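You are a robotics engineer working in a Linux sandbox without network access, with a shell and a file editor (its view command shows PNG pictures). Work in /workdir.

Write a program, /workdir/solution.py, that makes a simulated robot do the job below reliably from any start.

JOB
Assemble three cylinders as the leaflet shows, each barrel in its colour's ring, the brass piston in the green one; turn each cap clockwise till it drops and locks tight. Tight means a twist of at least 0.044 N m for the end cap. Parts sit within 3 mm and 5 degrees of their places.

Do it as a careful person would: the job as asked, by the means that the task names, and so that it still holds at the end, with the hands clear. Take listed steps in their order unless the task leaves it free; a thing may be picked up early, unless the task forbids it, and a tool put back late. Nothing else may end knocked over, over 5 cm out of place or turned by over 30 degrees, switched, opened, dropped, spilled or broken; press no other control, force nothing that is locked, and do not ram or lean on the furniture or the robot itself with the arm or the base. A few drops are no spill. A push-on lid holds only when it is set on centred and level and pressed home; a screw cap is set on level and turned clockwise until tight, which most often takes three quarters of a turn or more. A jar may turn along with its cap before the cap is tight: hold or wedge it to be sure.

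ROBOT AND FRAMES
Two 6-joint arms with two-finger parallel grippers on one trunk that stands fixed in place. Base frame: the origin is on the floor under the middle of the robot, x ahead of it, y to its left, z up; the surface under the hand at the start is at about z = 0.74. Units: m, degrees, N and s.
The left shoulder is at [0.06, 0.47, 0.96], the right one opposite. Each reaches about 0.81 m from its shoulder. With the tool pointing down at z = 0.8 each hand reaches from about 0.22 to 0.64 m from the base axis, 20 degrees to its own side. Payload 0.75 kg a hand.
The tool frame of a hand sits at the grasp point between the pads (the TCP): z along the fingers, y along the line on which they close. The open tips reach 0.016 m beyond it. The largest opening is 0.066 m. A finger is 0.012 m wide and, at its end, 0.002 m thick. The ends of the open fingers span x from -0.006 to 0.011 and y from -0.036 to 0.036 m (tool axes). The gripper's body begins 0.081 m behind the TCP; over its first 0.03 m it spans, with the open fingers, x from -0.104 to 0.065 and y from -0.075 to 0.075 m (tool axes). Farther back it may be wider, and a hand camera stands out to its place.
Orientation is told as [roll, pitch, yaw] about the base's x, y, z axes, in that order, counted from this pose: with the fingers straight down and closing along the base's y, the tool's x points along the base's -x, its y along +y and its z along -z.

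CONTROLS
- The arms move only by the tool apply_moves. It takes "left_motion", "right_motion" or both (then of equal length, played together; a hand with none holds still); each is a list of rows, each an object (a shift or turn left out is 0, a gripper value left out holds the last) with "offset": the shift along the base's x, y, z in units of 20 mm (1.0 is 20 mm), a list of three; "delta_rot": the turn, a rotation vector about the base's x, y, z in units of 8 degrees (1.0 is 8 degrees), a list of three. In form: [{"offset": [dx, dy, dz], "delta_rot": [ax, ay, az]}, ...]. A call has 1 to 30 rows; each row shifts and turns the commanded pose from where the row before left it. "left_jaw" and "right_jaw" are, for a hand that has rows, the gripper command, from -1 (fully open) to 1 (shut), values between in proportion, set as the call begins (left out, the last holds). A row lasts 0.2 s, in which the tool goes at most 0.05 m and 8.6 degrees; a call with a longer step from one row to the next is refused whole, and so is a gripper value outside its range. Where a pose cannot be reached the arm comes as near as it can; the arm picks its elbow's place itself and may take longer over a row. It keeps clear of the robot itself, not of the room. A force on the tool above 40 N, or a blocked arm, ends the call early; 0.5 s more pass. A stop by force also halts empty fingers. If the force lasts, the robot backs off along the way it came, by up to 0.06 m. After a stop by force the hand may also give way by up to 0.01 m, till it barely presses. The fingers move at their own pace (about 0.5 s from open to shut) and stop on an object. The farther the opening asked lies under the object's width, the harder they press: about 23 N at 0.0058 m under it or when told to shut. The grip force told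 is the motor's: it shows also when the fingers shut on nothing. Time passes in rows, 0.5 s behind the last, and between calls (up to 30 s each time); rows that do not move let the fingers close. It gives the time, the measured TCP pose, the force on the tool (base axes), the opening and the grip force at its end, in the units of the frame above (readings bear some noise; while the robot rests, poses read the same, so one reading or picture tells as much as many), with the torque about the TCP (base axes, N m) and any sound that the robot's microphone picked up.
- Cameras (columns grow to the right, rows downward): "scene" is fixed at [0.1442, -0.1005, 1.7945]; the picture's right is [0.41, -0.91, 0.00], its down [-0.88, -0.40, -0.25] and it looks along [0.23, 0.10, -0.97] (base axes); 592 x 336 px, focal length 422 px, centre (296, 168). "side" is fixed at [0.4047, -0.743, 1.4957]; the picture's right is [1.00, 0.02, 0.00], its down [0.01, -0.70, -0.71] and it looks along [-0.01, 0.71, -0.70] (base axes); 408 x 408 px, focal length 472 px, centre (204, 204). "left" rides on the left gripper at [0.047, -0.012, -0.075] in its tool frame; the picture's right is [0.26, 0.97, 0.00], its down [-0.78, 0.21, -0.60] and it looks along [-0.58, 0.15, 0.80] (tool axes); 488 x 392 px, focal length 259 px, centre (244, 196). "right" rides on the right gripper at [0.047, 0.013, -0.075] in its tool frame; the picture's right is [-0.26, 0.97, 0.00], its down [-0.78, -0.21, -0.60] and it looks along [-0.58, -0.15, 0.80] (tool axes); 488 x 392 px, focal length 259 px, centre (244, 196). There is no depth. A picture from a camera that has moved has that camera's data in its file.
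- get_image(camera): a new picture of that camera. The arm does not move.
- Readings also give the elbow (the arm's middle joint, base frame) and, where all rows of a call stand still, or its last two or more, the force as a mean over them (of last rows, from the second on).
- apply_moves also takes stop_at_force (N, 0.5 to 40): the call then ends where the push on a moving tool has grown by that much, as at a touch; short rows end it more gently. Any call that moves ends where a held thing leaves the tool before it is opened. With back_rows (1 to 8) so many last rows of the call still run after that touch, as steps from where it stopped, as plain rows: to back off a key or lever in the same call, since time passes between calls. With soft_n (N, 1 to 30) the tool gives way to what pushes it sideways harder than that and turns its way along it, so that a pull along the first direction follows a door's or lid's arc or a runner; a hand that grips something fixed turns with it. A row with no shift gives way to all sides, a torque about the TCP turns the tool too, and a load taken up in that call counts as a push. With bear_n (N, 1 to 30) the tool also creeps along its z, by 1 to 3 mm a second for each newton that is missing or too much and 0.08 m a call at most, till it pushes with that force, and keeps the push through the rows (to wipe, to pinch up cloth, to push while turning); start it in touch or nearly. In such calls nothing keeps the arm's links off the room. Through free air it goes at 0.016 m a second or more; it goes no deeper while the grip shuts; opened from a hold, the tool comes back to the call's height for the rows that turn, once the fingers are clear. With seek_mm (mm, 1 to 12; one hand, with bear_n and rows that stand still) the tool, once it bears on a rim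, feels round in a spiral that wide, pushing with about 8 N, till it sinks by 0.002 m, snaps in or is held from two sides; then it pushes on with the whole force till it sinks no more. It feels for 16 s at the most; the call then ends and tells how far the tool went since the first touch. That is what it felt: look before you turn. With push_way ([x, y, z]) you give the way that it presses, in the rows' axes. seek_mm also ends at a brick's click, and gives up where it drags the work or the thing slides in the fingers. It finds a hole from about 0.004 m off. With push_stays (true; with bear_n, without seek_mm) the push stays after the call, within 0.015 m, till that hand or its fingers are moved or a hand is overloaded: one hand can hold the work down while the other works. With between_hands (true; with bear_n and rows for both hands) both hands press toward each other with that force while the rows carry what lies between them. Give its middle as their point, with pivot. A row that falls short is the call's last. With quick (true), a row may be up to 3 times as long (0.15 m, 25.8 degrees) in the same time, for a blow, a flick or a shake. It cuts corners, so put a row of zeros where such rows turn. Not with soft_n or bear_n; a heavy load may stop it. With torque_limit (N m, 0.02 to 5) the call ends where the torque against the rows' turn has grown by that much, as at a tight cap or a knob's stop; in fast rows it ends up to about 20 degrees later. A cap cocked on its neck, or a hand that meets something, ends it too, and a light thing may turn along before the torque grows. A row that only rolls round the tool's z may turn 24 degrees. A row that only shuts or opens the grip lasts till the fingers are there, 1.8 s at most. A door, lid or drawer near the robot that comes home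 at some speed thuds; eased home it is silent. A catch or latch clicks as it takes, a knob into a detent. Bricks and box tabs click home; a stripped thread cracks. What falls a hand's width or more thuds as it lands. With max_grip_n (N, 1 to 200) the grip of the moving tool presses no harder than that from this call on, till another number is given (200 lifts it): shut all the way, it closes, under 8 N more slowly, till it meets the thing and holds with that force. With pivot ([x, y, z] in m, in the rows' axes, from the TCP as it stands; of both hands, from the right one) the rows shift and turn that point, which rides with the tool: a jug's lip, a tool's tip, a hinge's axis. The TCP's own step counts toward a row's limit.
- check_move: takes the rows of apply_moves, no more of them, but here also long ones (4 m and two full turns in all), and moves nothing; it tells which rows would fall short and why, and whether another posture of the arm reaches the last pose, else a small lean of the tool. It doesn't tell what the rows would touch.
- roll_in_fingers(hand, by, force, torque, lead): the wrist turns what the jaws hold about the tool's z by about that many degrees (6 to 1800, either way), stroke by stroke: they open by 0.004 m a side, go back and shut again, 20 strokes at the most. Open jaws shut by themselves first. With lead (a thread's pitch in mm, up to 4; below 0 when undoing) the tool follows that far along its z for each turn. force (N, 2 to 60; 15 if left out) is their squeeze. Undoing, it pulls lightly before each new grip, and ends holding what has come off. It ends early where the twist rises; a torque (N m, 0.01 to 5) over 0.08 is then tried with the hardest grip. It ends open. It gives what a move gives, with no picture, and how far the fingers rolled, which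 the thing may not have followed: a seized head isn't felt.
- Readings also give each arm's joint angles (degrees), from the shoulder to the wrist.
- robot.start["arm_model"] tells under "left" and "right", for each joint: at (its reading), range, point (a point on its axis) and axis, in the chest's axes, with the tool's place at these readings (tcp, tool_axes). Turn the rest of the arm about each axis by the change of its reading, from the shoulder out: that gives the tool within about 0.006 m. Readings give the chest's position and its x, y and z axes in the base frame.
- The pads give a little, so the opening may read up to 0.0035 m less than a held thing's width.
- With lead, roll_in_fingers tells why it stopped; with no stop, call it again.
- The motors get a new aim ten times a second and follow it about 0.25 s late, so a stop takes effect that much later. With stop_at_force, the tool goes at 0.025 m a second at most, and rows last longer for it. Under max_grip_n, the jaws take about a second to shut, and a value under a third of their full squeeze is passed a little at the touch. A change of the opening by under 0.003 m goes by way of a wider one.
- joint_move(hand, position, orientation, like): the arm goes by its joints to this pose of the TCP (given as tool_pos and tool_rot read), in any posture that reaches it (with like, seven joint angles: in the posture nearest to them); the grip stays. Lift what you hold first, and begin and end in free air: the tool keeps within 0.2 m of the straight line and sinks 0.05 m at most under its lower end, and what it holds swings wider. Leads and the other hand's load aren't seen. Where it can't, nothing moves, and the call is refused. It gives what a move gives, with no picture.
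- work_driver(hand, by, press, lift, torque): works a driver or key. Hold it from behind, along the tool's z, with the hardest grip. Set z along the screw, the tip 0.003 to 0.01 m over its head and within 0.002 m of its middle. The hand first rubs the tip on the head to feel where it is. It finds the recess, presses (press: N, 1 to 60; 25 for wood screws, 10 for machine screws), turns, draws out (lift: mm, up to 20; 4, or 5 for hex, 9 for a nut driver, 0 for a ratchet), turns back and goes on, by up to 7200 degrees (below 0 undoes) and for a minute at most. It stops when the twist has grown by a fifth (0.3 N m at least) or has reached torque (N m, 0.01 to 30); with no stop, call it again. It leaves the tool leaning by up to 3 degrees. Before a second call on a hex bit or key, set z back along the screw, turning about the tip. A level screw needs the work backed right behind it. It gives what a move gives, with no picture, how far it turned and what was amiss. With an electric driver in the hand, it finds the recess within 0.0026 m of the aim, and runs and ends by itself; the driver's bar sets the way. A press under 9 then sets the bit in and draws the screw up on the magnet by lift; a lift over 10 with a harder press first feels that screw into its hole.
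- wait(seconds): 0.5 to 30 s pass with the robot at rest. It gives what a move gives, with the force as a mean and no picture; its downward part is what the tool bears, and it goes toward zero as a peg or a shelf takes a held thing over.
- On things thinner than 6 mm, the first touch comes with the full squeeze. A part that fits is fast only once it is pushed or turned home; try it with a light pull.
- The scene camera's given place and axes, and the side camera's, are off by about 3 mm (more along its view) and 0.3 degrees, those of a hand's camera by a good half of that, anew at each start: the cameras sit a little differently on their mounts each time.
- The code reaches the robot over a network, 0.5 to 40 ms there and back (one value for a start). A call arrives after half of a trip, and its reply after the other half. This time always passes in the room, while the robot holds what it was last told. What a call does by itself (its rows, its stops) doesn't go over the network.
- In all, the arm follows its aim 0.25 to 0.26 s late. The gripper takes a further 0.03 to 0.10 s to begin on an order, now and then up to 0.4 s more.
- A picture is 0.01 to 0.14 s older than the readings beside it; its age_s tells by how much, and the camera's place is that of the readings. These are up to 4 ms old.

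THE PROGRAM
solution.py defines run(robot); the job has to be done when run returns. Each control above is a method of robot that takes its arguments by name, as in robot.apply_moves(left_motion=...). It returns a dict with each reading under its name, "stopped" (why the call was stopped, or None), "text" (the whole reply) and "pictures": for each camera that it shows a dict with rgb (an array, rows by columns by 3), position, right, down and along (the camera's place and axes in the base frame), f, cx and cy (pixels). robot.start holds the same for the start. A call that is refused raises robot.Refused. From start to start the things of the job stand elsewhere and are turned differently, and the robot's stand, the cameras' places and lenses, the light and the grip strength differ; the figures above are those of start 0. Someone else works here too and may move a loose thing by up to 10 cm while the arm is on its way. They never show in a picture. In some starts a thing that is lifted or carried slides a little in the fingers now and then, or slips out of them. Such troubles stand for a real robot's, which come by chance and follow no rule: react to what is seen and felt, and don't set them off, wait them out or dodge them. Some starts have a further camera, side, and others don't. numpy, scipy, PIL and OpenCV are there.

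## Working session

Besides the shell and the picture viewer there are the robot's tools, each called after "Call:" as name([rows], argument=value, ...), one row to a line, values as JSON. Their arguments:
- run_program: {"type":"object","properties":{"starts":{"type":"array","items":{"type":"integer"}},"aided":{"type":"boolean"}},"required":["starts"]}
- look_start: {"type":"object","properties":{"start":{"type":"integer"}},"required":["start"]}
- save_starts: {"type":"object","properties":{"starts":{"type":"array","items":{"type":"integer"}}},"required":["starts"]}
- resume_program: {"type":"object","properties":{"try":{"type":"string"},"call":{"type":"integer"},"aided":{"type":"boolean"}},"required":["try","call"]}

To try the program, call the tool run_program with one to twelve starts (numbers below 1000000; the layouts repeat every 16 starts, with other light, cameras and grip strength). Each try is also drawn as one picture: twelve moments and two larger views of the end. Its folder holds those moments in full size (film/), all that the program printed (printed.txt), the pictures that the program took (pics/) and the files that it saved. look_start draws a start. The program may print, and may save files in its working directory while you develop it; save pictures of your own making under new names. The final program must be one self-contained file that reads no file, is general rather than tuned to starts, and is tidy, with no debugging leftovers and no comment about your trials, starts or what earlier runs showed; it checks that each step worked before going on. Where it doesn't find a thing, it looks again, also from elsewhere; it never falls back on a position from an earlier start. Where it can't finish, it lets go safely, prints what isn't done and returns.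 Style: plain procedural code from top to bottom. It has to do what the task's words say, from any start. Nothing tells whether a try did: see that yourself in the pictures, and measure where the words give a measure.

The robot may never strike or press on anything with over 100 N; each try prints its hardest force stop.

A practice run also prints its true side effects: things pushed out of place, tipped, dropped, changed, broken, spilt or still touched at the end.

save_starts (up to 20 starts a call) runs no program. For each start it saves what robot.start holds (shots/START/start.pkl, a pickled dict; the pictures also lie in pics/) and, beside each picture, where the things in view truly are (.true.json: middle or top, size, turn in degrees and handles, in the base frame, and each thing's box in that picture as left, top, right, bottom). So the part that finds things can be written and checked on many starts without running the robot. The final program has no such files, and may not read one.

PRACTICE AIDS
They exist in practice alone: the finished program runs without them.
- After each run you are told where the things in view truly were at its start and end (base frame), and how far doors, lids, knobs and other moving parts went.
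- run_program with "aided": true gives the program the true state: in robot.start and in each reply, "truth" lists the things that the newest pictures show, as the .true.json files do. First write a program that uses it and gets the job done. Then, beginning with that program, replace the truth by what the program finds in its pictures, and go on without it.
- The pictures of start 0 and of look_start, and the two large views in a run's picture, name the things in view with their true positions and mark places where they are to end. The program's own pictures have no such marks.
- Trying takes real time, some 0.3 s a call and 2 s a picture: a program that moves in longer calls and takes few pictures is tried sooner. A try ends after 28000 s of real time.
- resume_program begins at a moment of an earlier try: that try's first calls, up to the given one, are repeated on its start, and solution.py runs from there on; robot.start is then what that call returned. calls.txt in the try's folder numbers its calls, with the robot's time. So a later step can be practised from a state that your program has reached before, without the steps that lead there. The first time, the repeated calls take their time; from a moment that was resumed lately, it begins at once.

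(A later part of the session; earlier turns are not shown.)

```bash
cd /workdir/dev; python3 t93.py 060; grep -h -E 'TROUBLE|STOPPED' ../runs/060*/dbg.txt | cut -c1-120
```

```text
(0, 'set', 25, 25) 1 tilt 0.0 [0.0]
(0, 'set', 26, 25) 14 tilt 0.6 [0.0, 0.0, 0.0, 0.0, 0.0, 0.0, 0.0, 1.0, 1.0, 1.0, 1.0, 1.0, 1.0, 1.4]
(0, 'set', 26, 26) 8 tilt 0.8 [0.0, 0.0, 0.0, 1.0, 1.0, 1.0, 1.4, 2.0]
(0, 'set', 27, 25) 2 tilt 0.5 [0.0, 1.0]
(0, 'set', 28, 25) 3 tilt 2.0 [0.0, 0.0, 3.0]
(0, 'set', 29, 25) 2 tilt 1.5 [0.0, 0.0]
(0, 'set', 29, 28) 1 tilt 2.0 [0.0]
(1, 'set', 25, 25) 2 tilt 0.0 [0.0, 1.0]
(1, 'set', 26, 25) 14 tilt 0.6 [0.0, 0.0, 0.0, 0.0, 0.0, 0.0, 0.0, 0.0, 1.0, 1.0, 1.0, 1.0, 1.4, 1.4]
(1, 'set', 26, 26) 9 tilt 0.8 [0.0, 0.0, 0.0, 0.0, 0.0, 0.0, 0.0, 1.0, 1.4]
(1, 'set', 27, 25) 4 tilt 0.8 [1.0, 1.0, 1.4, 2.2]
(1, 'set', 28, 25) 2 tilt 3.0 [0.0, 2.2]
[82] TROUBLE the red piston is not where it was
[82] TROUBLE the red piston is not where it was
[433] STOPPED stopped in row 6 (left hand): the held thing left the tool; the commanded pose is now the measured one
[434] TROUBLE stopped in row 6 (left hand): the held thing left the tool; the commanded pose is now the measured one
```

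```bash
cd /workdir; wc -l lib/*.py; cat lib/g_handle.py
```

```text
  138 lib/a_kin.py
  170 lib/b_move.py
  360 lib/c_see.py
  208 lib/d_find.py
  148 lib/e_plan.py
  209 lib/f_survey.py
  357 lib/g_handle.py
  201 lib/h_finish.py
   78 lib/i_run.py
 1869 total


# ---------------------------------------------------------------- picking up and setting down

# For each sort of part, in millimetres: the fingertips' height on it, its width there, and the grip in newtons.
GRIPS = {"barrel": (14, 39.2, 200), "piston": (13.5, 7, 200), "spring": (9.5, 14.7, 8), "cap": (3.5, 39.2, 200)}
# In millimetres above the jig's plate: the mouth that a part enters, and the seat on which it ends.
MOUTHS = {"barrel": 7.8, "piston": 23.4, "spring": 23.4, "cap": 25}
SEATS = {"barrel": 0, "piston": 2.5, "spring": 7, "cap": 21}
# The tilt of the hand at which each sort is handled best.
BEST_TILTS = {"barrel": -20 * DEG, "piston": -20 * DEG, "spring": -25 * DEG, "cap": 5 * DEG}
TIPS = np.array([(10, 0, 16.4), (-1.2, 0, 16.6)]) * MM
PAD_CORNERS = np.array([(10, 0, 16.4), (-6, 0, 16.4)]) * MM
LIGHT_GRIP = 3
RELAY_COST = 4.0
SLIDES = np.array([0, 3, 6, 9]) * MM
# For fitting a part in the fingers: the spread, the swings in degrees that are tried, the margin by which
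# a slide or a swing must match better, and the least match that is trusted.
IN_HAND = {"barrel": ((1.5, 0.6, 1, 1, 4, 1), [0], 0.06, 0.35),
           "piston": ((1.5, 0.12, 0.05, 0.05, 4, 0.05), [0], 0.12, 0.35),
           "spring": ((1.5, 0.5, 0.05, 4, 8, 0.05), [0, -15, 15], 0.05, 0.64),
           "cap": ((1.5, 0.6, 1, 1, 4, 1), [0], 0.06, 0.35)}


def sort_of(kind):
    return kind.split()[-1]


def open_width(kind):
    return (GRIPS[sort_of(kind)][1] + 13) * MM


def tip_pose(place, yaw, tilt, corners=TIPS):
    """The pose that has the lowest corners of the fingertips on either side of a place."""
    hand = hand_pose(np.zeros(3), yaw, tilt)
    tips = carry(hand, corners)
    return frame(place - tips[tips[:, 2] < tips[:, 2].min() + 0.5 * MM].mean(0)) @ hand


def grip_pose(kind, pose, yaw, tilt):
    """The hand's pose for gripping a part that has this pose. One that has fallen is taken by its top end."""
    hand = hand_pose(np.zeros(3), yaw, tilt)
    if has_fallen(pose):
        place = carry(pose, (0, 0, SIZES[kind][1])) - carry(hand, (2 * MM, 0, 5 * MM))
        place[2] = lowest(kind, pose) + 1.5 * MM - carry(hand, PAD_CORNERS)[:, 2].min()
    else:
        place = carry(pose, (0, 0, GRIPS[sort_of(kind)][0] * MM - carry(hand, TIPS)[:, 2].min()))
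    return frame(place) @ hand


def grip_costs(world, kind, pose):
    """How awkward it is to hold a part at this pose, for each arm, tilt and yaw."""
    boxes = obstacles(world, but=pose[:3, 3])
    return np.array([[[strain(arm, grip_pose(kind, pose, yaw, tilt), open_width(kind), boxes)
                       + 3 * (tilt - BEST_TILTS[sort_of(kind)]) ** 2
                       for yaw in YAWS] for tilt in TILTS] for arm in world["arms"]])


def cheapest(world, costs):
    arm, tilt, yaw = np.unravel_index(costs.argmin(), costs.shape)
    return world["arms"][arm], TILTS[tilt], YAWS[yaw]


def plan_grip(world, part, seat):
    """For each arm, tilt and yaw: the cost of bringing the part to its seat, and whether one grip will do."""
    take, give = grip_costs(world, part["kind"], part["pose"]), grip_costs(world, part["kind"], seat)
    if has_fallen(part["pose"]):
        # The fingers must close across its axis, and the hand should lean over its top, so as to tip it up.
        along = np.cos(YAWS - bearing(part["pose"][:, 2]))
        over = -np.outer(TILTS, along)
        take += HOPELESS * ((abs(along) < np.cos(6 * DEG)) | (over < -15 * DEG)) + 30 * np.maximum(38 * DEG - over, 0)
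        return take, np.zeros(take.shape, bool)
    relayed = give.min() + RELAY_COST * (1 + 2 * world["relays"])
    if part.get("lugs known"):
        turn = round((bearing(part["pose"][:, 0]) - bearing(seat[:, 0])) / YAWS[1])
        give = np.min([np.roll(give, turn + k * len(YAWS) // 3, 2) for k in range(3)], 0)
    else:
        give = np.broadcast_to(give.min(2, keepdims=True), give.shape)
    return take + np.minimum(give, relayed), give < relayed


def lose(world, part):
    forget(world, part)
    world["lost at"] = part["pose"][:3, 3]
    world["misses"].append((part["kind"], part["pose"][:2, 3]))
    raise RuntimeError(f"the {part['kind']} is not where it was")


def read_lugs(world, cap):
    view = look_at(world, world["arms"], carry(cap["pose"], (0, 0, 16 * MM)), 0.03, tilts=np.array([30, 35, 40]) * DEG,
                   best_tilt=40 * DEG)
    if not view or not examine(view, cap, 15 * MM):
        lose(world, cap)
    cap.update({"pose": turned_to_lug(view, cap["pose"]), "lugs known": True})
    dbg("  lug error", phase_error(cap["pose"], "cap", 60))  #D
    note("lugs", view=slim(view), fits=[("cap", cap["pose"])])  #D


def approach(world, part, seat):
    """Brings a hand over the part; gives the arm, the grip's yaw and tilt, and whether that grip reaches the seat."""
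    chosen = None
    for _ in range(3):
        costs, direct = plan_grip(world, part, seat)
        if chosen is not None and costs[chosen] < costs.min() + 1.5:
            break
        if costs.min() >= HOPELESS:
            lose(world, part)
        chosen = np.unravel_index(costs.argmin(), costs.shape)
        arm, tilt, yaw = cheapest(world, costs)
        dbg(" plan", part["kind"], part["pose"][:3, 3] / MM, arm["hand"], "tilt", tilt / DEG, "yaw", yaw / DEG, "cost", costs.min(), direct[chosen])  #D
        travel(world, arm, raised(grip_pose(part["kind"], part["pose"], yaw, tilt), 0.04 * np.cos(tilt)), FULL_OPENING)
        view = look(world, arm)
        there = examine(view, part, 15 * MM) and (tilt > 33 * DEG or looks_right(view, part["kind"], part["pose"]))
        if not there:
            forget(world, part)
        note_parts(world, view)
        if not there:
            lose(world, part)
    return arm, yaw, tilt, direct[chosen]


def pick_up(world, arm, part, yaw, tilt):
    """Grips the part that the hand hovers over, and lifts it."""
    kind = part["kind"]
    tips, width, force = GRIPS[sort_of(kind)]
    above = SIZES[kind][1] + (6 - tips) * MM
    glide(arm, raised(grip_pose(kind, part["pose"], yaw, tilt), above), **jaw_order(arm, open_width(kind)))
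    if not has_fallen(part["pose"]) and not examine(hand_view(arm), part, 4 * MM):
        lose(world, part)
    goal = grip_pose(kind, part["pose"], yaw, tilt)
    settle(arm, raised(goal, above), across=1.5 * MM, upward=3 * MM)
    glide(arm, goal, pace=3 * MM)
    settle(arm, goal, upward=(0.7 if kind == "cap" else 1.3) * MM, tries=10)
    dbg("  at grip", step_between(goal, true_pose(arm)) / np.repeat([MM, DEG], 3))  #D
    set_jaws(arm, 0, force, rows=8)
    dbg("  closed", arm["opening"] / MM)  #D
    if abs(arm["opening"] / MM - width) > 2.5:
        raise RuntimeError(f"the fingers have missed the {kind}")
    forget(world, part)
    pose = invert(true_pose(arm)) @ part["pose"]
    squared = nudged(pose, np.r_[0, -pose[1, 3], 0, np.cross(pose[:3, 2], pose[:3, 2] * (1, 0, 1))])
    arm["held"] = dict(part, pose=squared, gripped=squared, fallen=has_fallen(part["pose"]))
    glide(arm, raised(goal, 0.03))
    check_hold(hand_view(arm))


def is_holding(arm):
    return arm["held"] is not None and abs(arm["opening"] / MM - GRIPS[sort_of(arm["held"]["kind"])][1]) < 3


def check_hold(view):
    """Refits the pose of the part in the fingers, but for its spin. It may have slid, and a spring may have swung."""
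    arm, kind, gripped = view["arm"], view["held"]["kind"], view["held"]["gripped"]
    if not is_holding(arm):
        raise RuntimeError(f"the {kind} has slipped")
    spread, swings, margin, least = IN_HAND[sort_of(kind)]
    guesses = [frame(PINCH, rot_y(swing * DEG)) @ frame(-PINCH) @ gripped @ frame((0, 0, -slide))
               for slide in SLIDES for swing in swings]
    fits = [locate(dict(view, camera=arm["mount"]), kind, guess, (5 * MM, 0), spread) for guess in guesses]
    pose, score = max(fits, key=lambda fit: fit[1] + margin * (fit is fits[0]))
    dbg("  slides", np.array([fit[1] for fit in fits]))  #D
    if score > least:
        view["held"]["pose"] = nudged(gripped, np.r_[(pose - gripped)[:3, 3], np.cross(gripped[:3, 2], pose[:3, 2])])
    dbg("  held", score, step_between(gripped, view["held"]["pose"]) / np.repeat([MM, DEG], 3), "lean", lean(view["tool"] @ pose) / DEG, tru(view["tool"] @ pose, kind))  #D
    note("held", view=slim(view), fits=[(kind, view["tool"] @ pose)])  #D


def holding_pose(arm, target, height=0.0):
    """The pose of the hand that has the held part at this height over the target."""
    return raised(target @ invert(arm["held"]["pose"]), height)


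def easiest(world, arm, targets, turns=YAWS):
    """Of these poses for the held part, each spun by any of the turns, the least awkward one."""
    boxes = obstacles(world, but=targets[0][:3, 3])
    return min((target @ frame(axes=rot_z(turn)) for target in targets for turn in turns), key=lambda target: (
        strain(arm, holding_pose(arm, target), arm["opening"], boxes) + detour(arm, holding_pose(arm, target))))


def let_go(arm):
    """Stops bearing down, opens the fingers a little, and rises clear. Fingers that meet a wall are eased off it.

    The grip is slackened first, since a hard grip that snaps open jolts the work.
    """
    drive(arm, [arm["q"]], rest=0)
    if is_holding(arm):
        set_jaws(arm, 0, LIGHT_GRIP)
    wide = min(arm["opening"] + 8 * MM, FULL_OPENING)
    set_jaws(arm, wide, rows=6)
    if arm["opening"] < wide - 3 * MM:
        dbg("NOTE wall")  #D
        set_jaws(arm, arm["opening"] - 1.3 * MM, rows=8)
    arm["held"] = None
    glide(arm, raised(true_pose(arm), 0.035), pace=5 * MM)


def free_spot(world, arms):
    """A place on the bare mat that these arms reach with ease."""
    room = cv2.distanceTransform(np.uint8(world["mat"] > 0), cv2.DIST_L2, 3)[::6, ::6].ravel() * CELL
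    places, boxes = FIELD[::6, ::6].reshape(-1, 3), obstacles(world)
    room = np.minimum(room + 0.03, [gap(place[None], boxes[boxes[:, 6] > TABLE]) for place in places])
    stretch = np.max([abs(length(places[:, :2] - SHOULDER[arm["hand"]][:2]) - 0.45) for arm in arms], 0)
    return places[np.argmin(stretch + 3 * np.maximum(0.07 - room, 0) + 0.3 * length(places - world["jig"][:3, 3]))]


def tipped_up(world, arm, place):
    """A pose for the fallen part in the hand, from which it drops on its foot, or else lies well for the next grip."""
    kind, held = arm["held"]["kind"], arm["held"]["pose"]
    leans = np.array([lean(hand_pose(place, 0, tilt) @ held) for tilt in TILTS if tilt < 50 * DEG])
    tilt = TILTS[np.argmin(leans if leans.min() < 36 * DEG else abs(leans - FALLEN[kind]))]
    yaws = bearing(place - SHOULDER[arm["hand"]]) + YAWS[abs(np.sin(YAWS)) > 0.8]
    poses = [hand_pose(place, yaw, tilt) @ held for yaw in yaws]
    return easiest(world, arm, [raised(pose, TABLE - lowest(kind, pose)) for pose in poses], [0])


def set_down(world, arm, arms):
    """Stands the held part on the mat, where these arms reach it."""
    place = free_spot(world, arms)
    target = tipped_up(world, arm, place) if arm["held"]["fallen"] else easiest(world, arm, [frame(place)])
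    dbg(" set down", target[:3, 3] / MM, lean(target) / DEG)  #D
    travel(world, arm, holding_pose(arm, target, 0.02))
    check_hold(look(world, arm))
    glide(arm, holding_pose(arm, target, 8 * MM), pace=4 * MM)
    lower(arm, arm["held"]["pose"][:3, 3], np.r_[foot(arm)[:2], target[2, 3]], 6 * MM)
    spin = bearing(true_pose(arm) @ arm["held"]["pose"][:, 0])
    world["loose"].append(dict(arm["held"], pose=frame((*foot(arm)[:2], TABLE), rot_z(spin)), score=1.0, range=0.3))
    let_go(arm)


# ---------------------------------------------------------------- fitting parts

# How a part is led in: its cant in degrees, and how deep it must go in millimetres.
ENTRIES = {"barrel": (0, 4.5), "piston": (12, 7), "spring": (4, 4.3), "cap": (0, 2.8)}
SINK = 1.3 * MM


def foot(arm):
    """Where the middle of the held part's underside is."""
    return carry(true_pose(arm), arm["held"]["pose"][:3, 3])


def lower(arm, point, place, depth, sway=np.zeros(3), patience=0):
    """Lowers a point of the tool, such as the held part's foot, to a place and on by a depth, with a light push.

    While it stands on something, it is rubbed to and fro and urged aside by sway, for patience steps.
    """
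    first, sunk, rubs, aside, unloaded = true_pose(arm), 0.5 * MM, 0, np.zeros(3), [1.0]
    trail = []  #D
    for _ in range(30 + patience):
        start, before = carry(true_pose(arm), point), aside
        spare = np.median(unloaded) + (5 if start[2] > place[2] + 2.5 * MM else 1.8) - arm["push"]
        if sunk >= 0.5 * MM:
            unloaded.append(arm["push"])
        elif spare < 0:
            rubs += 1
            aside = rubs * sway + (0.6 + 0.1 * rubs) * MM * rot_z(2.6 * rubs)[:, 0]
        if start[2] <= place[2] - depth or rubs > patience or length((place - start)[:2]) > 6 * MM:
            break
        miss = 0.35 * (place + before - start) + aside - before
        miss = np.r_[miss[:2], -np.clip(sunk, 0, SINK), 0, 0, step_between(true_pose(arm), first)[5]]
        turns = joint_step(arm, miss, point, np.array([0, 1, 0, 1, 1, 1]))
        turns[1] = -SINK * np.clip((spare + 1) / 2.5, 0.01, 1) / jacobian(arm["q"])[2, 1]
        trim(arm, turns)
        sunk = start[2] - carry(true_pose(arm), point)[2]
        trail.append(np.r_[(carry(true_pose(arm), point) - place) @ outward(arm, place) / MM, rubs])  #D
    if arm["held"]: note("lower", trail=np.array(trail), kind=arm["held"]["kind"], place=place)  #D
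    if arm["held"]: dbg("  lower", len(trail), (foot(arm) - place + (0, 0, depth)) / MM, rubs, tru(frame(foot(arm)), arm["held"]["kind"]))  #D


def fitted_part(world, ring, sort):
    return next((part for part in world["fitted"] if part["ring"] == ring and sort_of(part["kind"]) == sort), None)


def axis_seen(world, view, ring):
    """The pose of a ring, or of the barrel in it, as a close view shows it; and how sure the match is."""
    blockers = blockers_in(world, view)
    jig, score = locate(view, "jig", world["jig"] if view["jig"] is None else view["jig"], 3 * MM,
                        (2, 2, 1, 0.3, 0.3, 0.3), blockers)
    barrel = fitted_part(world, ring, "barrel")
    if barrel is None or not barrel["done"]:
        return ring_pose(jig, ring), score
    others = [blocker for blocker in blockers if blocker[1] is not barrel["pose"]]
    pose, share = locate(view, barrel["kind"], ring_pose(jig, ring), 1.5 * MM, (1, 1, 0.3, 0.1, 0.1, 0.01), others)
    return (pose, max(score, share)) if share > 0.3 else (ring_pose(jig, ring), score)


def sight_mouth(world, arm, ring, mouth, height):
    """Holds the part over the mouth and looks at both; gives the mouth's pose as it is seen."""
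    glide(arm, holding_pose(arm, mouth, height), pace=4 * MM)
    view = look(world, arm)
    check_hold(view)
    axis, score = axis_seen(world, view, ring)
    place = carry(axis, (0, 0, MOUTHS[sort_of(arm["held"]["kind"])] * MM))
    dbg("  axis", score, (place - mouth[:3, 3]) / MM)  #D
    note("axis", view=slim(view), fits=[(ring + " barrel", axis)])  #D
    return frame(place, mouth[:3, :3]) if score > 0.5 else mouth


def insert(world, arm, ring, seat):
    """Brings the held part into its ring or barrel, and lets it go there.

    A canted part lands with its low edge inside the mouth, and that edge leads it in. A cap is only set on.
    """
    sort = sort_of(arm["held"]["kind"])
    cant, depth = ENTRIES[sort]
    turn = np.r_[0, 0, 0, cant * DEG * outward(arm, seat[:3, 3])[:, 1]]
    mouth = easiest(world, arm, [nudged(seat, turn), nudged(seat, -turn)], YAWS[::12 if sort == "cap" else 1])
    travel(world, arm, holding_pose(arm, mouth, 0.022))
    mouth = sight_mouth(world, arm, ring, mouth, 0.02)
    for attempt in range(4):
        mouth = sight_mouth(world, arm, ring, mouth, 9 * MM)
        sway = 2.5 * MM * mouth[:3, 2] * (1, 1, 0)
        target = frame(0.2 * MM * attempt * rot_z(2.4 * attempt)[:, 0] - 2 * sway) @ mouth
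        settle(arm, holding_pose(arm, target, 8 * MM), upward=3 * MM, point=arm["held"]["pose"][:3, 3])
        lower(arm, arm["held"]["pose"][:3, 3], target[:3, 3], depth * MM, sway, patience=12 * (sort != "cap"))
        miss = (foot(arm) - target[:3, 3]) / MM
        if miss[2] < -0.6 * depth or (sort == "cap" and np.all(abs(miss) < (1.5, 1.5, 3))):
            if sort == "spring":
                centring = np.r_[(mouth[:3, 3] - foot(arm))[:2], max(-depth - miss[2], 0) * MM]
                settle(arm, frame(centring) @ true_pose(arm), tries=4)
            return let_go(arm)
    glide(arm, holding_pose(arm, mouth, 0.02), pace=4 * MM)
    raise RuntimeError(f"the {sort} does not go in")


def mouth_pose(world, kind, ring):
    barrel = fitted_part(world, ring, "barrel")
    return raised(barrel["pose"] if barrel else ring_pose(world["jig"], ring), MOUTHS[sort_of(kind)] * MM)


def choose_part(world, kind, ring):
    """The loose part of this kind that is surest and easiest to bring to the ring."""
    if not loose_parts(world, kind):
        search(world, kind)
    return min(loose_parts(world, kind), key=lambda part: (
        plan_grip(world, part, mouth_pose(world, kind, ring))[0].min() + 60 * max(0.65 - part["score"], 0)))


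def fit_part(world, part, ring):
    """Moves a part: into its place if one grip will do, or else to where the next grip can."""
    kind, seat = part["kind"], mouth_pose(world, part["kind"], ring)
    if kind == "cap" and not part.get("lugs known"):
        read_lugs(world, part)
    arm, yaw, tilt, direct = approach(world, part, seat)
    pick_up(world, arm, part, yaw, tilt)
    forget(world, fitted_part(world, ring, sort_of(kind)))
    if direct:
        try:
            insert(world, arm, ring, seat)
        finally:
            if not is_holding(arm):
                pose = raised(ring_pose(world["jig"], ring), SEATS[sort_of(kind)] * MM)
                world["fitted"].append(dict(kind=kind, ring=ring, pose=pose, done=False, nudges=0, slides=0))
    else:
        nearest = min(world["arms"], key=lambda other: length(seat[:3, 3] - SHOULDER[other["hand"]]))
        set_down(world, arm, [arm, nearest])
        world["relays"] += 1
```

```bash
cd /workdir; cat exp/cap.py; grep -B8 -A4 STOPPED runs/060*/dbg.txt | cut -c1-220 | head -40
```

```text
_lower = lower
VAR = [0]
VARIANTS = [(8, 3.2), (16, 3.2)]


def lower(arm, point, place, depth, sway=np.zeros(3), patience=0):
    if arm["held"] and arm["held"]["kind"] == "cap" and depth < 4 * MM:
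        patience, depth = VARIANTS[VAR[0]][0], VARIANTS[VAR[0]][1] * MM
    _lower(arm, point, place, depth, sway, patience)


def run(robot):
    world = {"robot": robot, "arms": [new_arm(robot, hand) for hand in SIDES], "jig": None, "leaflet": None,
             "mat": np.zeros(FIELD.shape[:2]), "stand": [], "loose": [], "fitted": [], "misses": [], "vain searches": 0, "relays": 0}
    survey(world)
    world["lost at"] = world["jig"][:3, 3]; rng = np.random.default_rng(1)
    for ring in ("yellow", "white"):
        for kind in (ring + " barrel", "red piston", "spring"): do_step(world, kind, ring)
        part = choose_part(world, "cap", ring)
        for i in range(8):
            VAR[0] = i % len(VARIANTS); note("variant", v=VAR[0])
            try:
                fit_part(world, part, ring)
            except RuntimeError as e:
                dbg("TROUBLE", e); free_hands(world); break
            cap = fitted_part(world, ring, "cap")
            if cap is None: part = choose_part(world, "cap", ring); continue
            state = inspect(world, cap)[0]
            t = _near(cap["pose"], "cap"); b = _near(cap["pose"], ring + " barrel")
            dbg("RESULT", VAR[0], state, tru(cap["pose"], "cap"))
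            fitted_part(world, ring, "barrel")["pose"][:3, :3] = rot_z((b["yaw"] + 110 + rng.normal()) * DEG)
            place = mouth_pose(world, "cap", ring)[:3, 3] + (0, 0, max(t["centre"][2] - .783, -3 * MM))
            part = {"kind": "cap", "pose": frame(place, rot_z((t["yaw"] + 60 + 2 * rng.normal()) * DEG)), "lugs known": True}
runs/060_start409/dbg.txt-[420]   cap 0.88 [-1.52  0.66  0.43  0.5   0.54 -0.  ] T<cap 470,50,780 y22 t0> T<barrel 470,50,766 y-145 t0>
runs/060_start409/dbg.txt-[420] RESULT 1 home T<cap 470,50,780 y22 t0>
runs/060_start409/dbg.txt-[420]  plan cap [470.35  49.08 775.99] left tilt 10.00 yaw 300.00 cost 0.05 True
runs/060_start409/dbg.txt-[422]     jig left 0.92 [ 0.1   0.38  0.1  -0.01 -0.03 -0.05]
runs/060_start409/dbg.txt-[422]   examine cap 0.83 [ 0.43 -0.03 -0.94] lean 0.20 T<cap 470,50,780 y22 t0>
runs/060_start409/dbg.txt-[424]   examine cap 0.88 [-0.44  0.03 -0.11] lean 0.23 T<cap 470,50,780 y22 t0>
runs/060_start409/dbg.txt-[431]   at grip [ 0.35 -0.05 -0.23 -0.25  0.22 -1.  ]
runs/060_start409/dbg.txt-[432]   closed 39.00
runs/060_start409/dbg.txt:[433] STOPPED stopped in row 6 (left hand): the held thing left the tool; the commanded pose is now the measured one
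runs/060_start409/dbg.txt-[434] TROUBLE stopped in row 6 (left hand): the held thing left the tool; the commanded pose is now the measured one
runs/060_start409/dbg.txt-[437] STEP white barrel white
runs/060_start409/dbg.txt-[437]  plan white barrel [379.3   94.56 739.59] right tilt -27.00 yaw 260.00 cost 0.15 True
runs/060_start409/dbg.txt-[440]   examine white barrel 0.99 [ 0.72 -1.    1.72] lean 0.41 T<barrel 381,94,752 y-7 t0>
```

```bash
cd /workdir; dev/e <<'EOF'
sub('g','"cap": (0, 2.8)}','"cap": (0, 3.2)}')
sub('g','patience=12 * (sort != "cap"))','patience=14)')
sub('g',' and that edge leads it in. A cap is only set on.',' and that edge leads it in.\n    A cap that stays on the rim is left there, since it drops when it is turned.')
EOF
python3 build.py dev; cat lib/h_finish.py lib/i_run.py
```

```text
# ---------------------------------------------------------------- checking the fit, and locking the caps

# A part is home when its rim is less than this far above its place; a cap is tight at this twist, in N m.
FLUSH, TIGHT = 1.9 * MM, 0.06
# The fingertips' height over the jig's plate for a nudge, in millimetres.
NUDGE_HEIGHTS = {"barrel": 18, "piston": 30, "spring": 28, "cap": 26.5}
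PRESS = 20.0
# The openings at which both fingertips stand on a cap, and on a spring.
PRESS_OPENING, SLIDE_OPENING = 25 * MM, 11.5 * MM
# A spring has play in a wide bore; farther than this from its middle, it is slid there.
CENTRED = 1.5 * MM
STROKE = np.arange(0, 91, 10) * DEG


def plan_stroke(world, top):
    """The arm, tilt and first yaw that suit best for turning a cap clockwise."""
    boxes = obstacles(world, but=top)
    costs = np.array([[[strain(arm, tip_pose(top, yaw, tilt), PRESS_OPENING, boxes) + 3 * abs(tilt)
                        for yaw in YAWS] for tilt in TILTS] for arm in world["arms"]])
    costs = np.max([np.roll(costs, k, 2) for k in range(len(STROKE))], 0)
    dbg(" stroke", cheapest(world, costs)[0]["hand"], np.degrees(cheapest(world, costs)[1:]), costs.min())  #D
    return cheapest(world, costs)


def stroke(arm, poses, push):
    """Turns the hand through these poses; gives the twist about the vertical on the way to each."""
    twists = []
    for pose in poses[1:]:
        drive(arm, np.linspace(arm["aim"], joints_for(arm, pose), 4)[1:], rest=0, push=push)
        twists.append(arm["reply"][arm["hand"] + "_torque"][2])
    return np.array(twists)


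def turn_cap(world, cap):
    """Turns a cap clockwise under the fingertips, whose push also holds its barrel; gives the last stroke's twist."""
    top = carry(cap["pose"], (0, 0, SIZES["cap"][1]))
    arm, tilt, yaw = plan_stroke(world, top)
    above = [raised(tip_pose(top, yaw - turn, tilt), 0.02) for turn in STROKE]
    travel(world, arm, above[0], PRESS_OPENING)
    idle = stroke(arm, above, 0)
    for _ in range(2):
        drive(arm, [joints_for(arm, pose) for pose in above[::-1]])
        view = look(world, arm)
        pose = locate(view, "cap", cap["pose"], 3 * MM, (2, 2, 2, 0.5, 0.5, 0.01))[0]
        note("lock", view=slim(view), fits=[("cap", pose)])  #D
        poses = [tip_pose(carry(pose, (0, 0, SIZES["cap"][1])), yaw - turn, tilt) for turn in STROKE]
        glide(arm, raised(poses[0], 5 * MM), pace=5 * MM)
        settle(arm, raised(poses[0], 5 * MM))
        glide(arm, poses[0], pace=2 * MM)
        drive(arm, [arm["aim"]] * 5, push=np.linspace(2, PRESS, 5))
        twist = stroke(arm, poses, PRESS) - idle
        dbg("  twist", twist, step_between(poses[-1], true_pose(arm))[:3] / MM, arm["push"], tru(pose, "cap"), tru(pose, cap["ring"] + " barrel"))  #D
        drive(arm, [arm["aim"]] * 4, rest=0, push=np.linspace(PRESS, 0, 4))
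        glide(arm, raised(poses[-1], 0.02), pace=4 * MM)
    return min(np.median(twist), np.median(twist[-4:]))


def outer_fit(view, part, axis):
    """How a barrel or a cap sits, and the level way in which it would have to slide."""
    kind, seat = part["kind"], raised(axis, SEATS[sort_of(part["kind"])] * MM)
    pose, score = max((locate(view, kind, raised(seat, height * MM), reach * MM, (2, 2, 2, 5, 5, 0.01))
                       for height, reach in ((0, 5), (4, 5), (4, 18))), key=lambda fit: fit[1])
    shift, turn = step_between(seat, pose).reshape(2, 3)
    dbg("  " + sort_of(kind), score, np.r_[shift / MM, turn / DEG], tru(pose, kind), tru(pose, part["ring"] + " barrel"))  #D
    note("outer", view=slim(view), fits=[(kind, pose)])  #D
    flush = shift[2] + 0.7 * SIZES[kind][0] * length(turn) < FLUSH and length(shift) < 4 * MM
    if score < (0.57 if flush else 0.45) or not looks_right(view, kind, pose):
        return "missing", None
    if flush:
        return "home", None
    return "caught" if length(turn) > 2 * DEG else "perched", np.cross(turn, (0, 0, 0.02)) - shift * (1, 1, 0)


def spring_offset(view, axis, play):
    """The level shift from a bore's middle at which the dark ring of its spring shows."""
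    shifts = level_shifts(play, 0.2 * MM)
    shifts = shifts[length(shifts) <= play]
    coils = carry(axis, np.vstack([circle(6.9, z, count=48)[:, :3] for z in (16, 19, 22)]))
    redness = np.log(sample(view["image"], project(view, coils + shifts[:, None])) + 8) @ (2, 0, -1)
    return shifts[redness.mean(1).argmin()]


def inner_fit(world, view, part, axis):
    """The same for a piston or a spring: it must show inside the bore, and must not cover the bore's rim.

    A spring shows as a ring that is darker and bluer than the bore was with the piston alone.
    """
    def around(image, radius):
        return sample(image, project(view, carry(axis, circle(radius, 23, count=60)[:, :3])))

    bore = SHAPES[part["ring"] + " barrel"]["tubes"][1, 2] / MM
    rim = around(view["image"], bore + 1)
    bare = np.median(rim, 0)
    covered = (length(rim - bare) > 0.3 * length(bare)) & (around(view["clear"], bore + 1) > 0.99)
    colours = np.array([around(view["image"], radius) for radius in np.arange(4.5, bore, 0.5)])
    part["shade"] = np.percentile((6 * colours[..., :2].max(2) - 5 * colours[..., 2]).min(0), 15) / (bare.max() + 1)
    if part["kind"] == "spring":
        there = part["shade"] < 0.58 * fitted_part(world, part["ring"], "piston")["shade"]
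    else:
        there = around(colour_map(view, part["kind"].split()[0]), 2.6).mean() > 0.3
    dbg("  inner", part["kind"], there, part["shade"], covered.mean(), tru(axis, part["kind"]))  #D
    note("inner", view=slim(view), fits=[(part["ring"] + " barrel", axis)])  #D
    if covered.mean() > 0.06:
        return "caught", -axis[:3, :3] @ circle(3, 0, count=60)[covered, :3].mean(0)
    if there and part["kind"] == "spring":
        offset = spring_offset(view, axis, (bore - 7.4) * MM)
        dbg("NOTE o%.1f" % (length(offset) / MM))  #D
        if length(offset) > CENTRED and part["slides"] < 4:
            return "off centre", -offset
    return "home" if there else "missing", None


def inspect(world, part):
    """Looks how a fitted part sits; also notes how its barrel is turned."""
    sort = sort_of(part["kind"])
    place = carry(ring_pose(world["jig"], part["ring"]), (0, 0, 23 * MM))
    view = look_at(world, world["arms"], place, 0.03, best_tilt=0 if sort == "cap" else -27 * DEG)
    if view is None:
        raise RuntimeError(f"the {part['ring']} ring is out of sight")
    axis = axis_seen(world, view, part["ring"])[0]
    state, way = outer_fit(view, part, axis) if sort in ("barrel", "cap") else inner_fit(world, view, part, axis)
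    if sort != "cap":
        fitted_part(world, part["ring"], "barrel")["pose"][:3, :3] = rot_z(bearing(turned_to_gap(view, axis)[:, 0]))
        dbg("  gap error", phase_error(fitted_part(world, part["ring"], "barrel")["pose"], part["ring"] + " barrel", 110))  #D
    return state, way


def nudge(world, part, way):
    """Slides a part that has not dropped the given way, by closing the fingers gently round its barrel's axis."""
    place = ring_pose(world["jig"], part["ring"])[:3, 3]
    shift = min(0.7 * MM, 5 * MM - length(way)) * rot_z(bearing(way))[:, 0]
    shift[2] = (NUDGE_HEIGHTS[sort_of(part["kind"])] - GRIPS["cap"][0]) * MM
    costs = grip_costs(world, "cap", frame(place + shift * (0, 0, 1))) + 20 * np.cos(YAWS - bearing(way)) ** 2
    arm, tilt, yaw = cheapest(world, costs)
    travel(world, arm, raised(grip_pose("cap", frame(place + shift), yaw, tilt), 0.02), 58 * MM)
    place = axis_seen(world, look(world, arm), part["ring"])[0][:3, 3]
    goal = grip_pose("cap", frame(place + shift), yaw, tilt)
    glide(arm, goal, pace=3 * MM)
    if settle(arm, goal, across=0.6 * MM, upward=0.8 * MM) or settle(arm, goal, across=1.2 * MM, upward=1.2 * MM):
        set_jaws(arm, 0, LIGHT_GRIP, rows=8)
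    dbg("NOTE n%d" % (arm["opening"] / MM))  #D
    let_go(arm)


def slide_spring(world, part, way):
    """Slides a spring this way, to the middle of its bore, under the corners of both pads.

    They stand a little behind the spring's middle, so that it does not tip.
    """
    height, ahead = (0, 0, SEATS["spring"] * MM + SIZES["spring"][1]), way / length(way)
    aside = -way - 1.2 * MM * ahead
    top = carry(ring_pose(world["jig"], part["ring"]), height) + aside
    boxes = obstacles(world, but=top)
    costs = np.array([[[strain(arm, tip_pose(top, yaw, tilt, PAD_CORNERS), FULL_OPENING, boxes)
                        + 3 * abs(tilt - BEST_TILTS["spring"]) + 20 * (abs(tilt) < 15 * DEG)
                        for yaw in YAWS] for tilt in TILTS] for arm in world["arms"]])
    arm, tilt, yaw = cheapest(world, costs + 20 * np.sin(YAWS - bearing(way)) ** 2)
    travel(world, arm, raised(tip_pose(top, yaw, tilt, PAD_CORNERS), 0.015), FULL_OPENING)
    top = carry(axis_seen(world, look(world, arm), part["ring"])[0], height) + aside
    dbg(" slide", arm["hand"], tilt / DEG, yaw / DEG, way / MM, tru(part["pose"], "spring"))  #D
    goal = tip_pose(top, yaw, tilt, PAD_CORNERS)
    tips = carry(invert(goal), top)
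    glide(arm, raised(goal, 6 * MM), pace=3 * MM, **jaw_order(arm, SLIDE_OPENING))
    settle(arm, raised(goal, 6 * MM), across=0.6 * MM, point=tips)
    lower(arm, tips, top, 2.5 * MM)
    for _ in range(8):
        miss = (top + way + 0.7 * MM * ahead - carry(true_pose(arm), tips)) * (1, 1, 0)
        dbg("   drag", miss @ rot_z(bearing(way)) / MM, arm["push"], arm["opening"] / MM, tru(part["pose"], "spring"), tru(part["pose"], part["ring"] + " barrel"))  #D
        if miss @ ahead < 0.4 * MM:
            break
        turns = joint_step(arm, np.r_[0.5 * miss, 0, 0, 0], tips, np.array([0, 1, 0, 1, 1, 1]))
        turns[1] = max(turns[1], 0.001 * DEG)  # The shoulder keeps bearing down.
        trim(arm, turns)
    glide(arm, raised(true_pose(arm), 0.02), pace=4 * MM)
    dbg("   after", tru(part["pose"], "spring"), tru(part["pose"], part["ring"] + " barrel"))  #D


def finish_part(world, part):
    """Looks at a fitted part, and helps it on if it has not dropped; a cap that has is turned until it is tight."""
    state, way = inspect(world, part)
    is_cap, twist = part["kind"] == "cap", part.pop("twist", 0.0)
    if state == "missing":
        lose(world, part)
    elif state == "off centre":
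        part["slides"] += 1
        slide_spring(world, part, way)
    elif is_cap and state != "home" and part["nudges"] >= (3 if state == "caught" else 1):
        # Its lugs rest on the barrel's ledges, so it is set on anew, a little farther clockwise.
        pose = mouth_pose(world, "cap", part["ring"]) @ frame((0, 0, -MM), rot_z(37 * DEG))
        dbg("NOTE again")  #D
        fit_part(world, {"kind": "cap", "pose": pose, "lugs known": True}, part["ring"])
    elif state != "home":
        part["nudges"] += 1
        nudge(world, part, way)
    elif is_cap and twist < TIGHT:
        part["twist"] = turn_cap(world, part)
    else:
        part["done"] = True
        if is_cap: dbg(" LOCKED", part["ring"], tru(part["pose"], "cap"), tru(part["pose"], part["ring"] + " barrel"))  #D


# ---------------------------------------------------------------- the job

STEPS = ([(ring + " barrel", ring) for ring in RINGS]
         + [("brass piston" if ring == "green" else "red piston", ring) for ring in RINGS]
         + [(kind, ring) for kind in ("spring", "cap") for ring in RINGS])
ATTEMPTS, MISHAPS = 30, 10


def is_done(world, kind, ring):
    part = fitted_part(world, ring, sort_of(kind))
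    return part is not None and part["done"]


def steps_left(world):
    return [step for step in STEPS if not is_done(world, *step)]


def free_hands(world):
    """Sets down what a hand still holds, and lifts both hands clear of the work."""
    for arm in world["arms"]:
        if is_holding(arm):
            set_down(world, arm, [arm])
        elif not arm["parked"]:
            if arm["held"] is not None:
                world["lost at"] = foot(arm)
            let_go(arm)


def do_step(world, kind, ring):
    world["relays"], mishaps, trouble = 0, 0, None
    for _ in range(ATTEMPTS):
        try:
            if trouble:
                free_hands(world)
            trouble, part = None, fitted_part(world, ring, sort_of(kind))
            if part is None:
                dbg("STEP", kind, ring)  #D
                fit_part(world, choose_part(world, kind, ring), ring)
            else:
                finish_part(world, part)
        except (RuntimeError, world["robot"].Refused) as error:
            dbg("TROUBLE", error)  #D
            trouble, mishaps = error, mishaps + 1
            if mishaps == MISHAPS:
                raise
        if is_done(world, kind, ring):
            return
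    raise RuntimeError(f"the {kind} for the {ring} ring does not go home")


def withdraw(world):
    """Leaves both hands empty and clear of the work."""
    for _ in range(3):
        try:
            free_hands(world)
            for arm in world["arms"]:
                park(world, arm)
            return
        except (RuntimeError, world["robot"].Refused) as trouble:
            print("Hindered in withdrawing:", trouble)


def run(robot):
    world = {"robot": robot, "arms": [new_arm(robot, hand) for hand in SIDES], "jig": None, "leaflet": None,
             "mat": np.zeros(FIELD.shape[:2]), "stand": [], "loose": [], "fitted": [], "misses": [],
             "vain searches": 0}
    try:
        survey(world)
        world["lost at"] = world["jig"][:3, 3]
        for kind, ring in STEPS:
            do_step(world, kind, ring)
    except (RuntimeError, robot.Refused) as trouble:
        print("Stopped:", trouble)
    withdraw(world)
    for kind, ring in steps_left(world):
        print(f"Not done: the {kind} for the {ring} ring")
```

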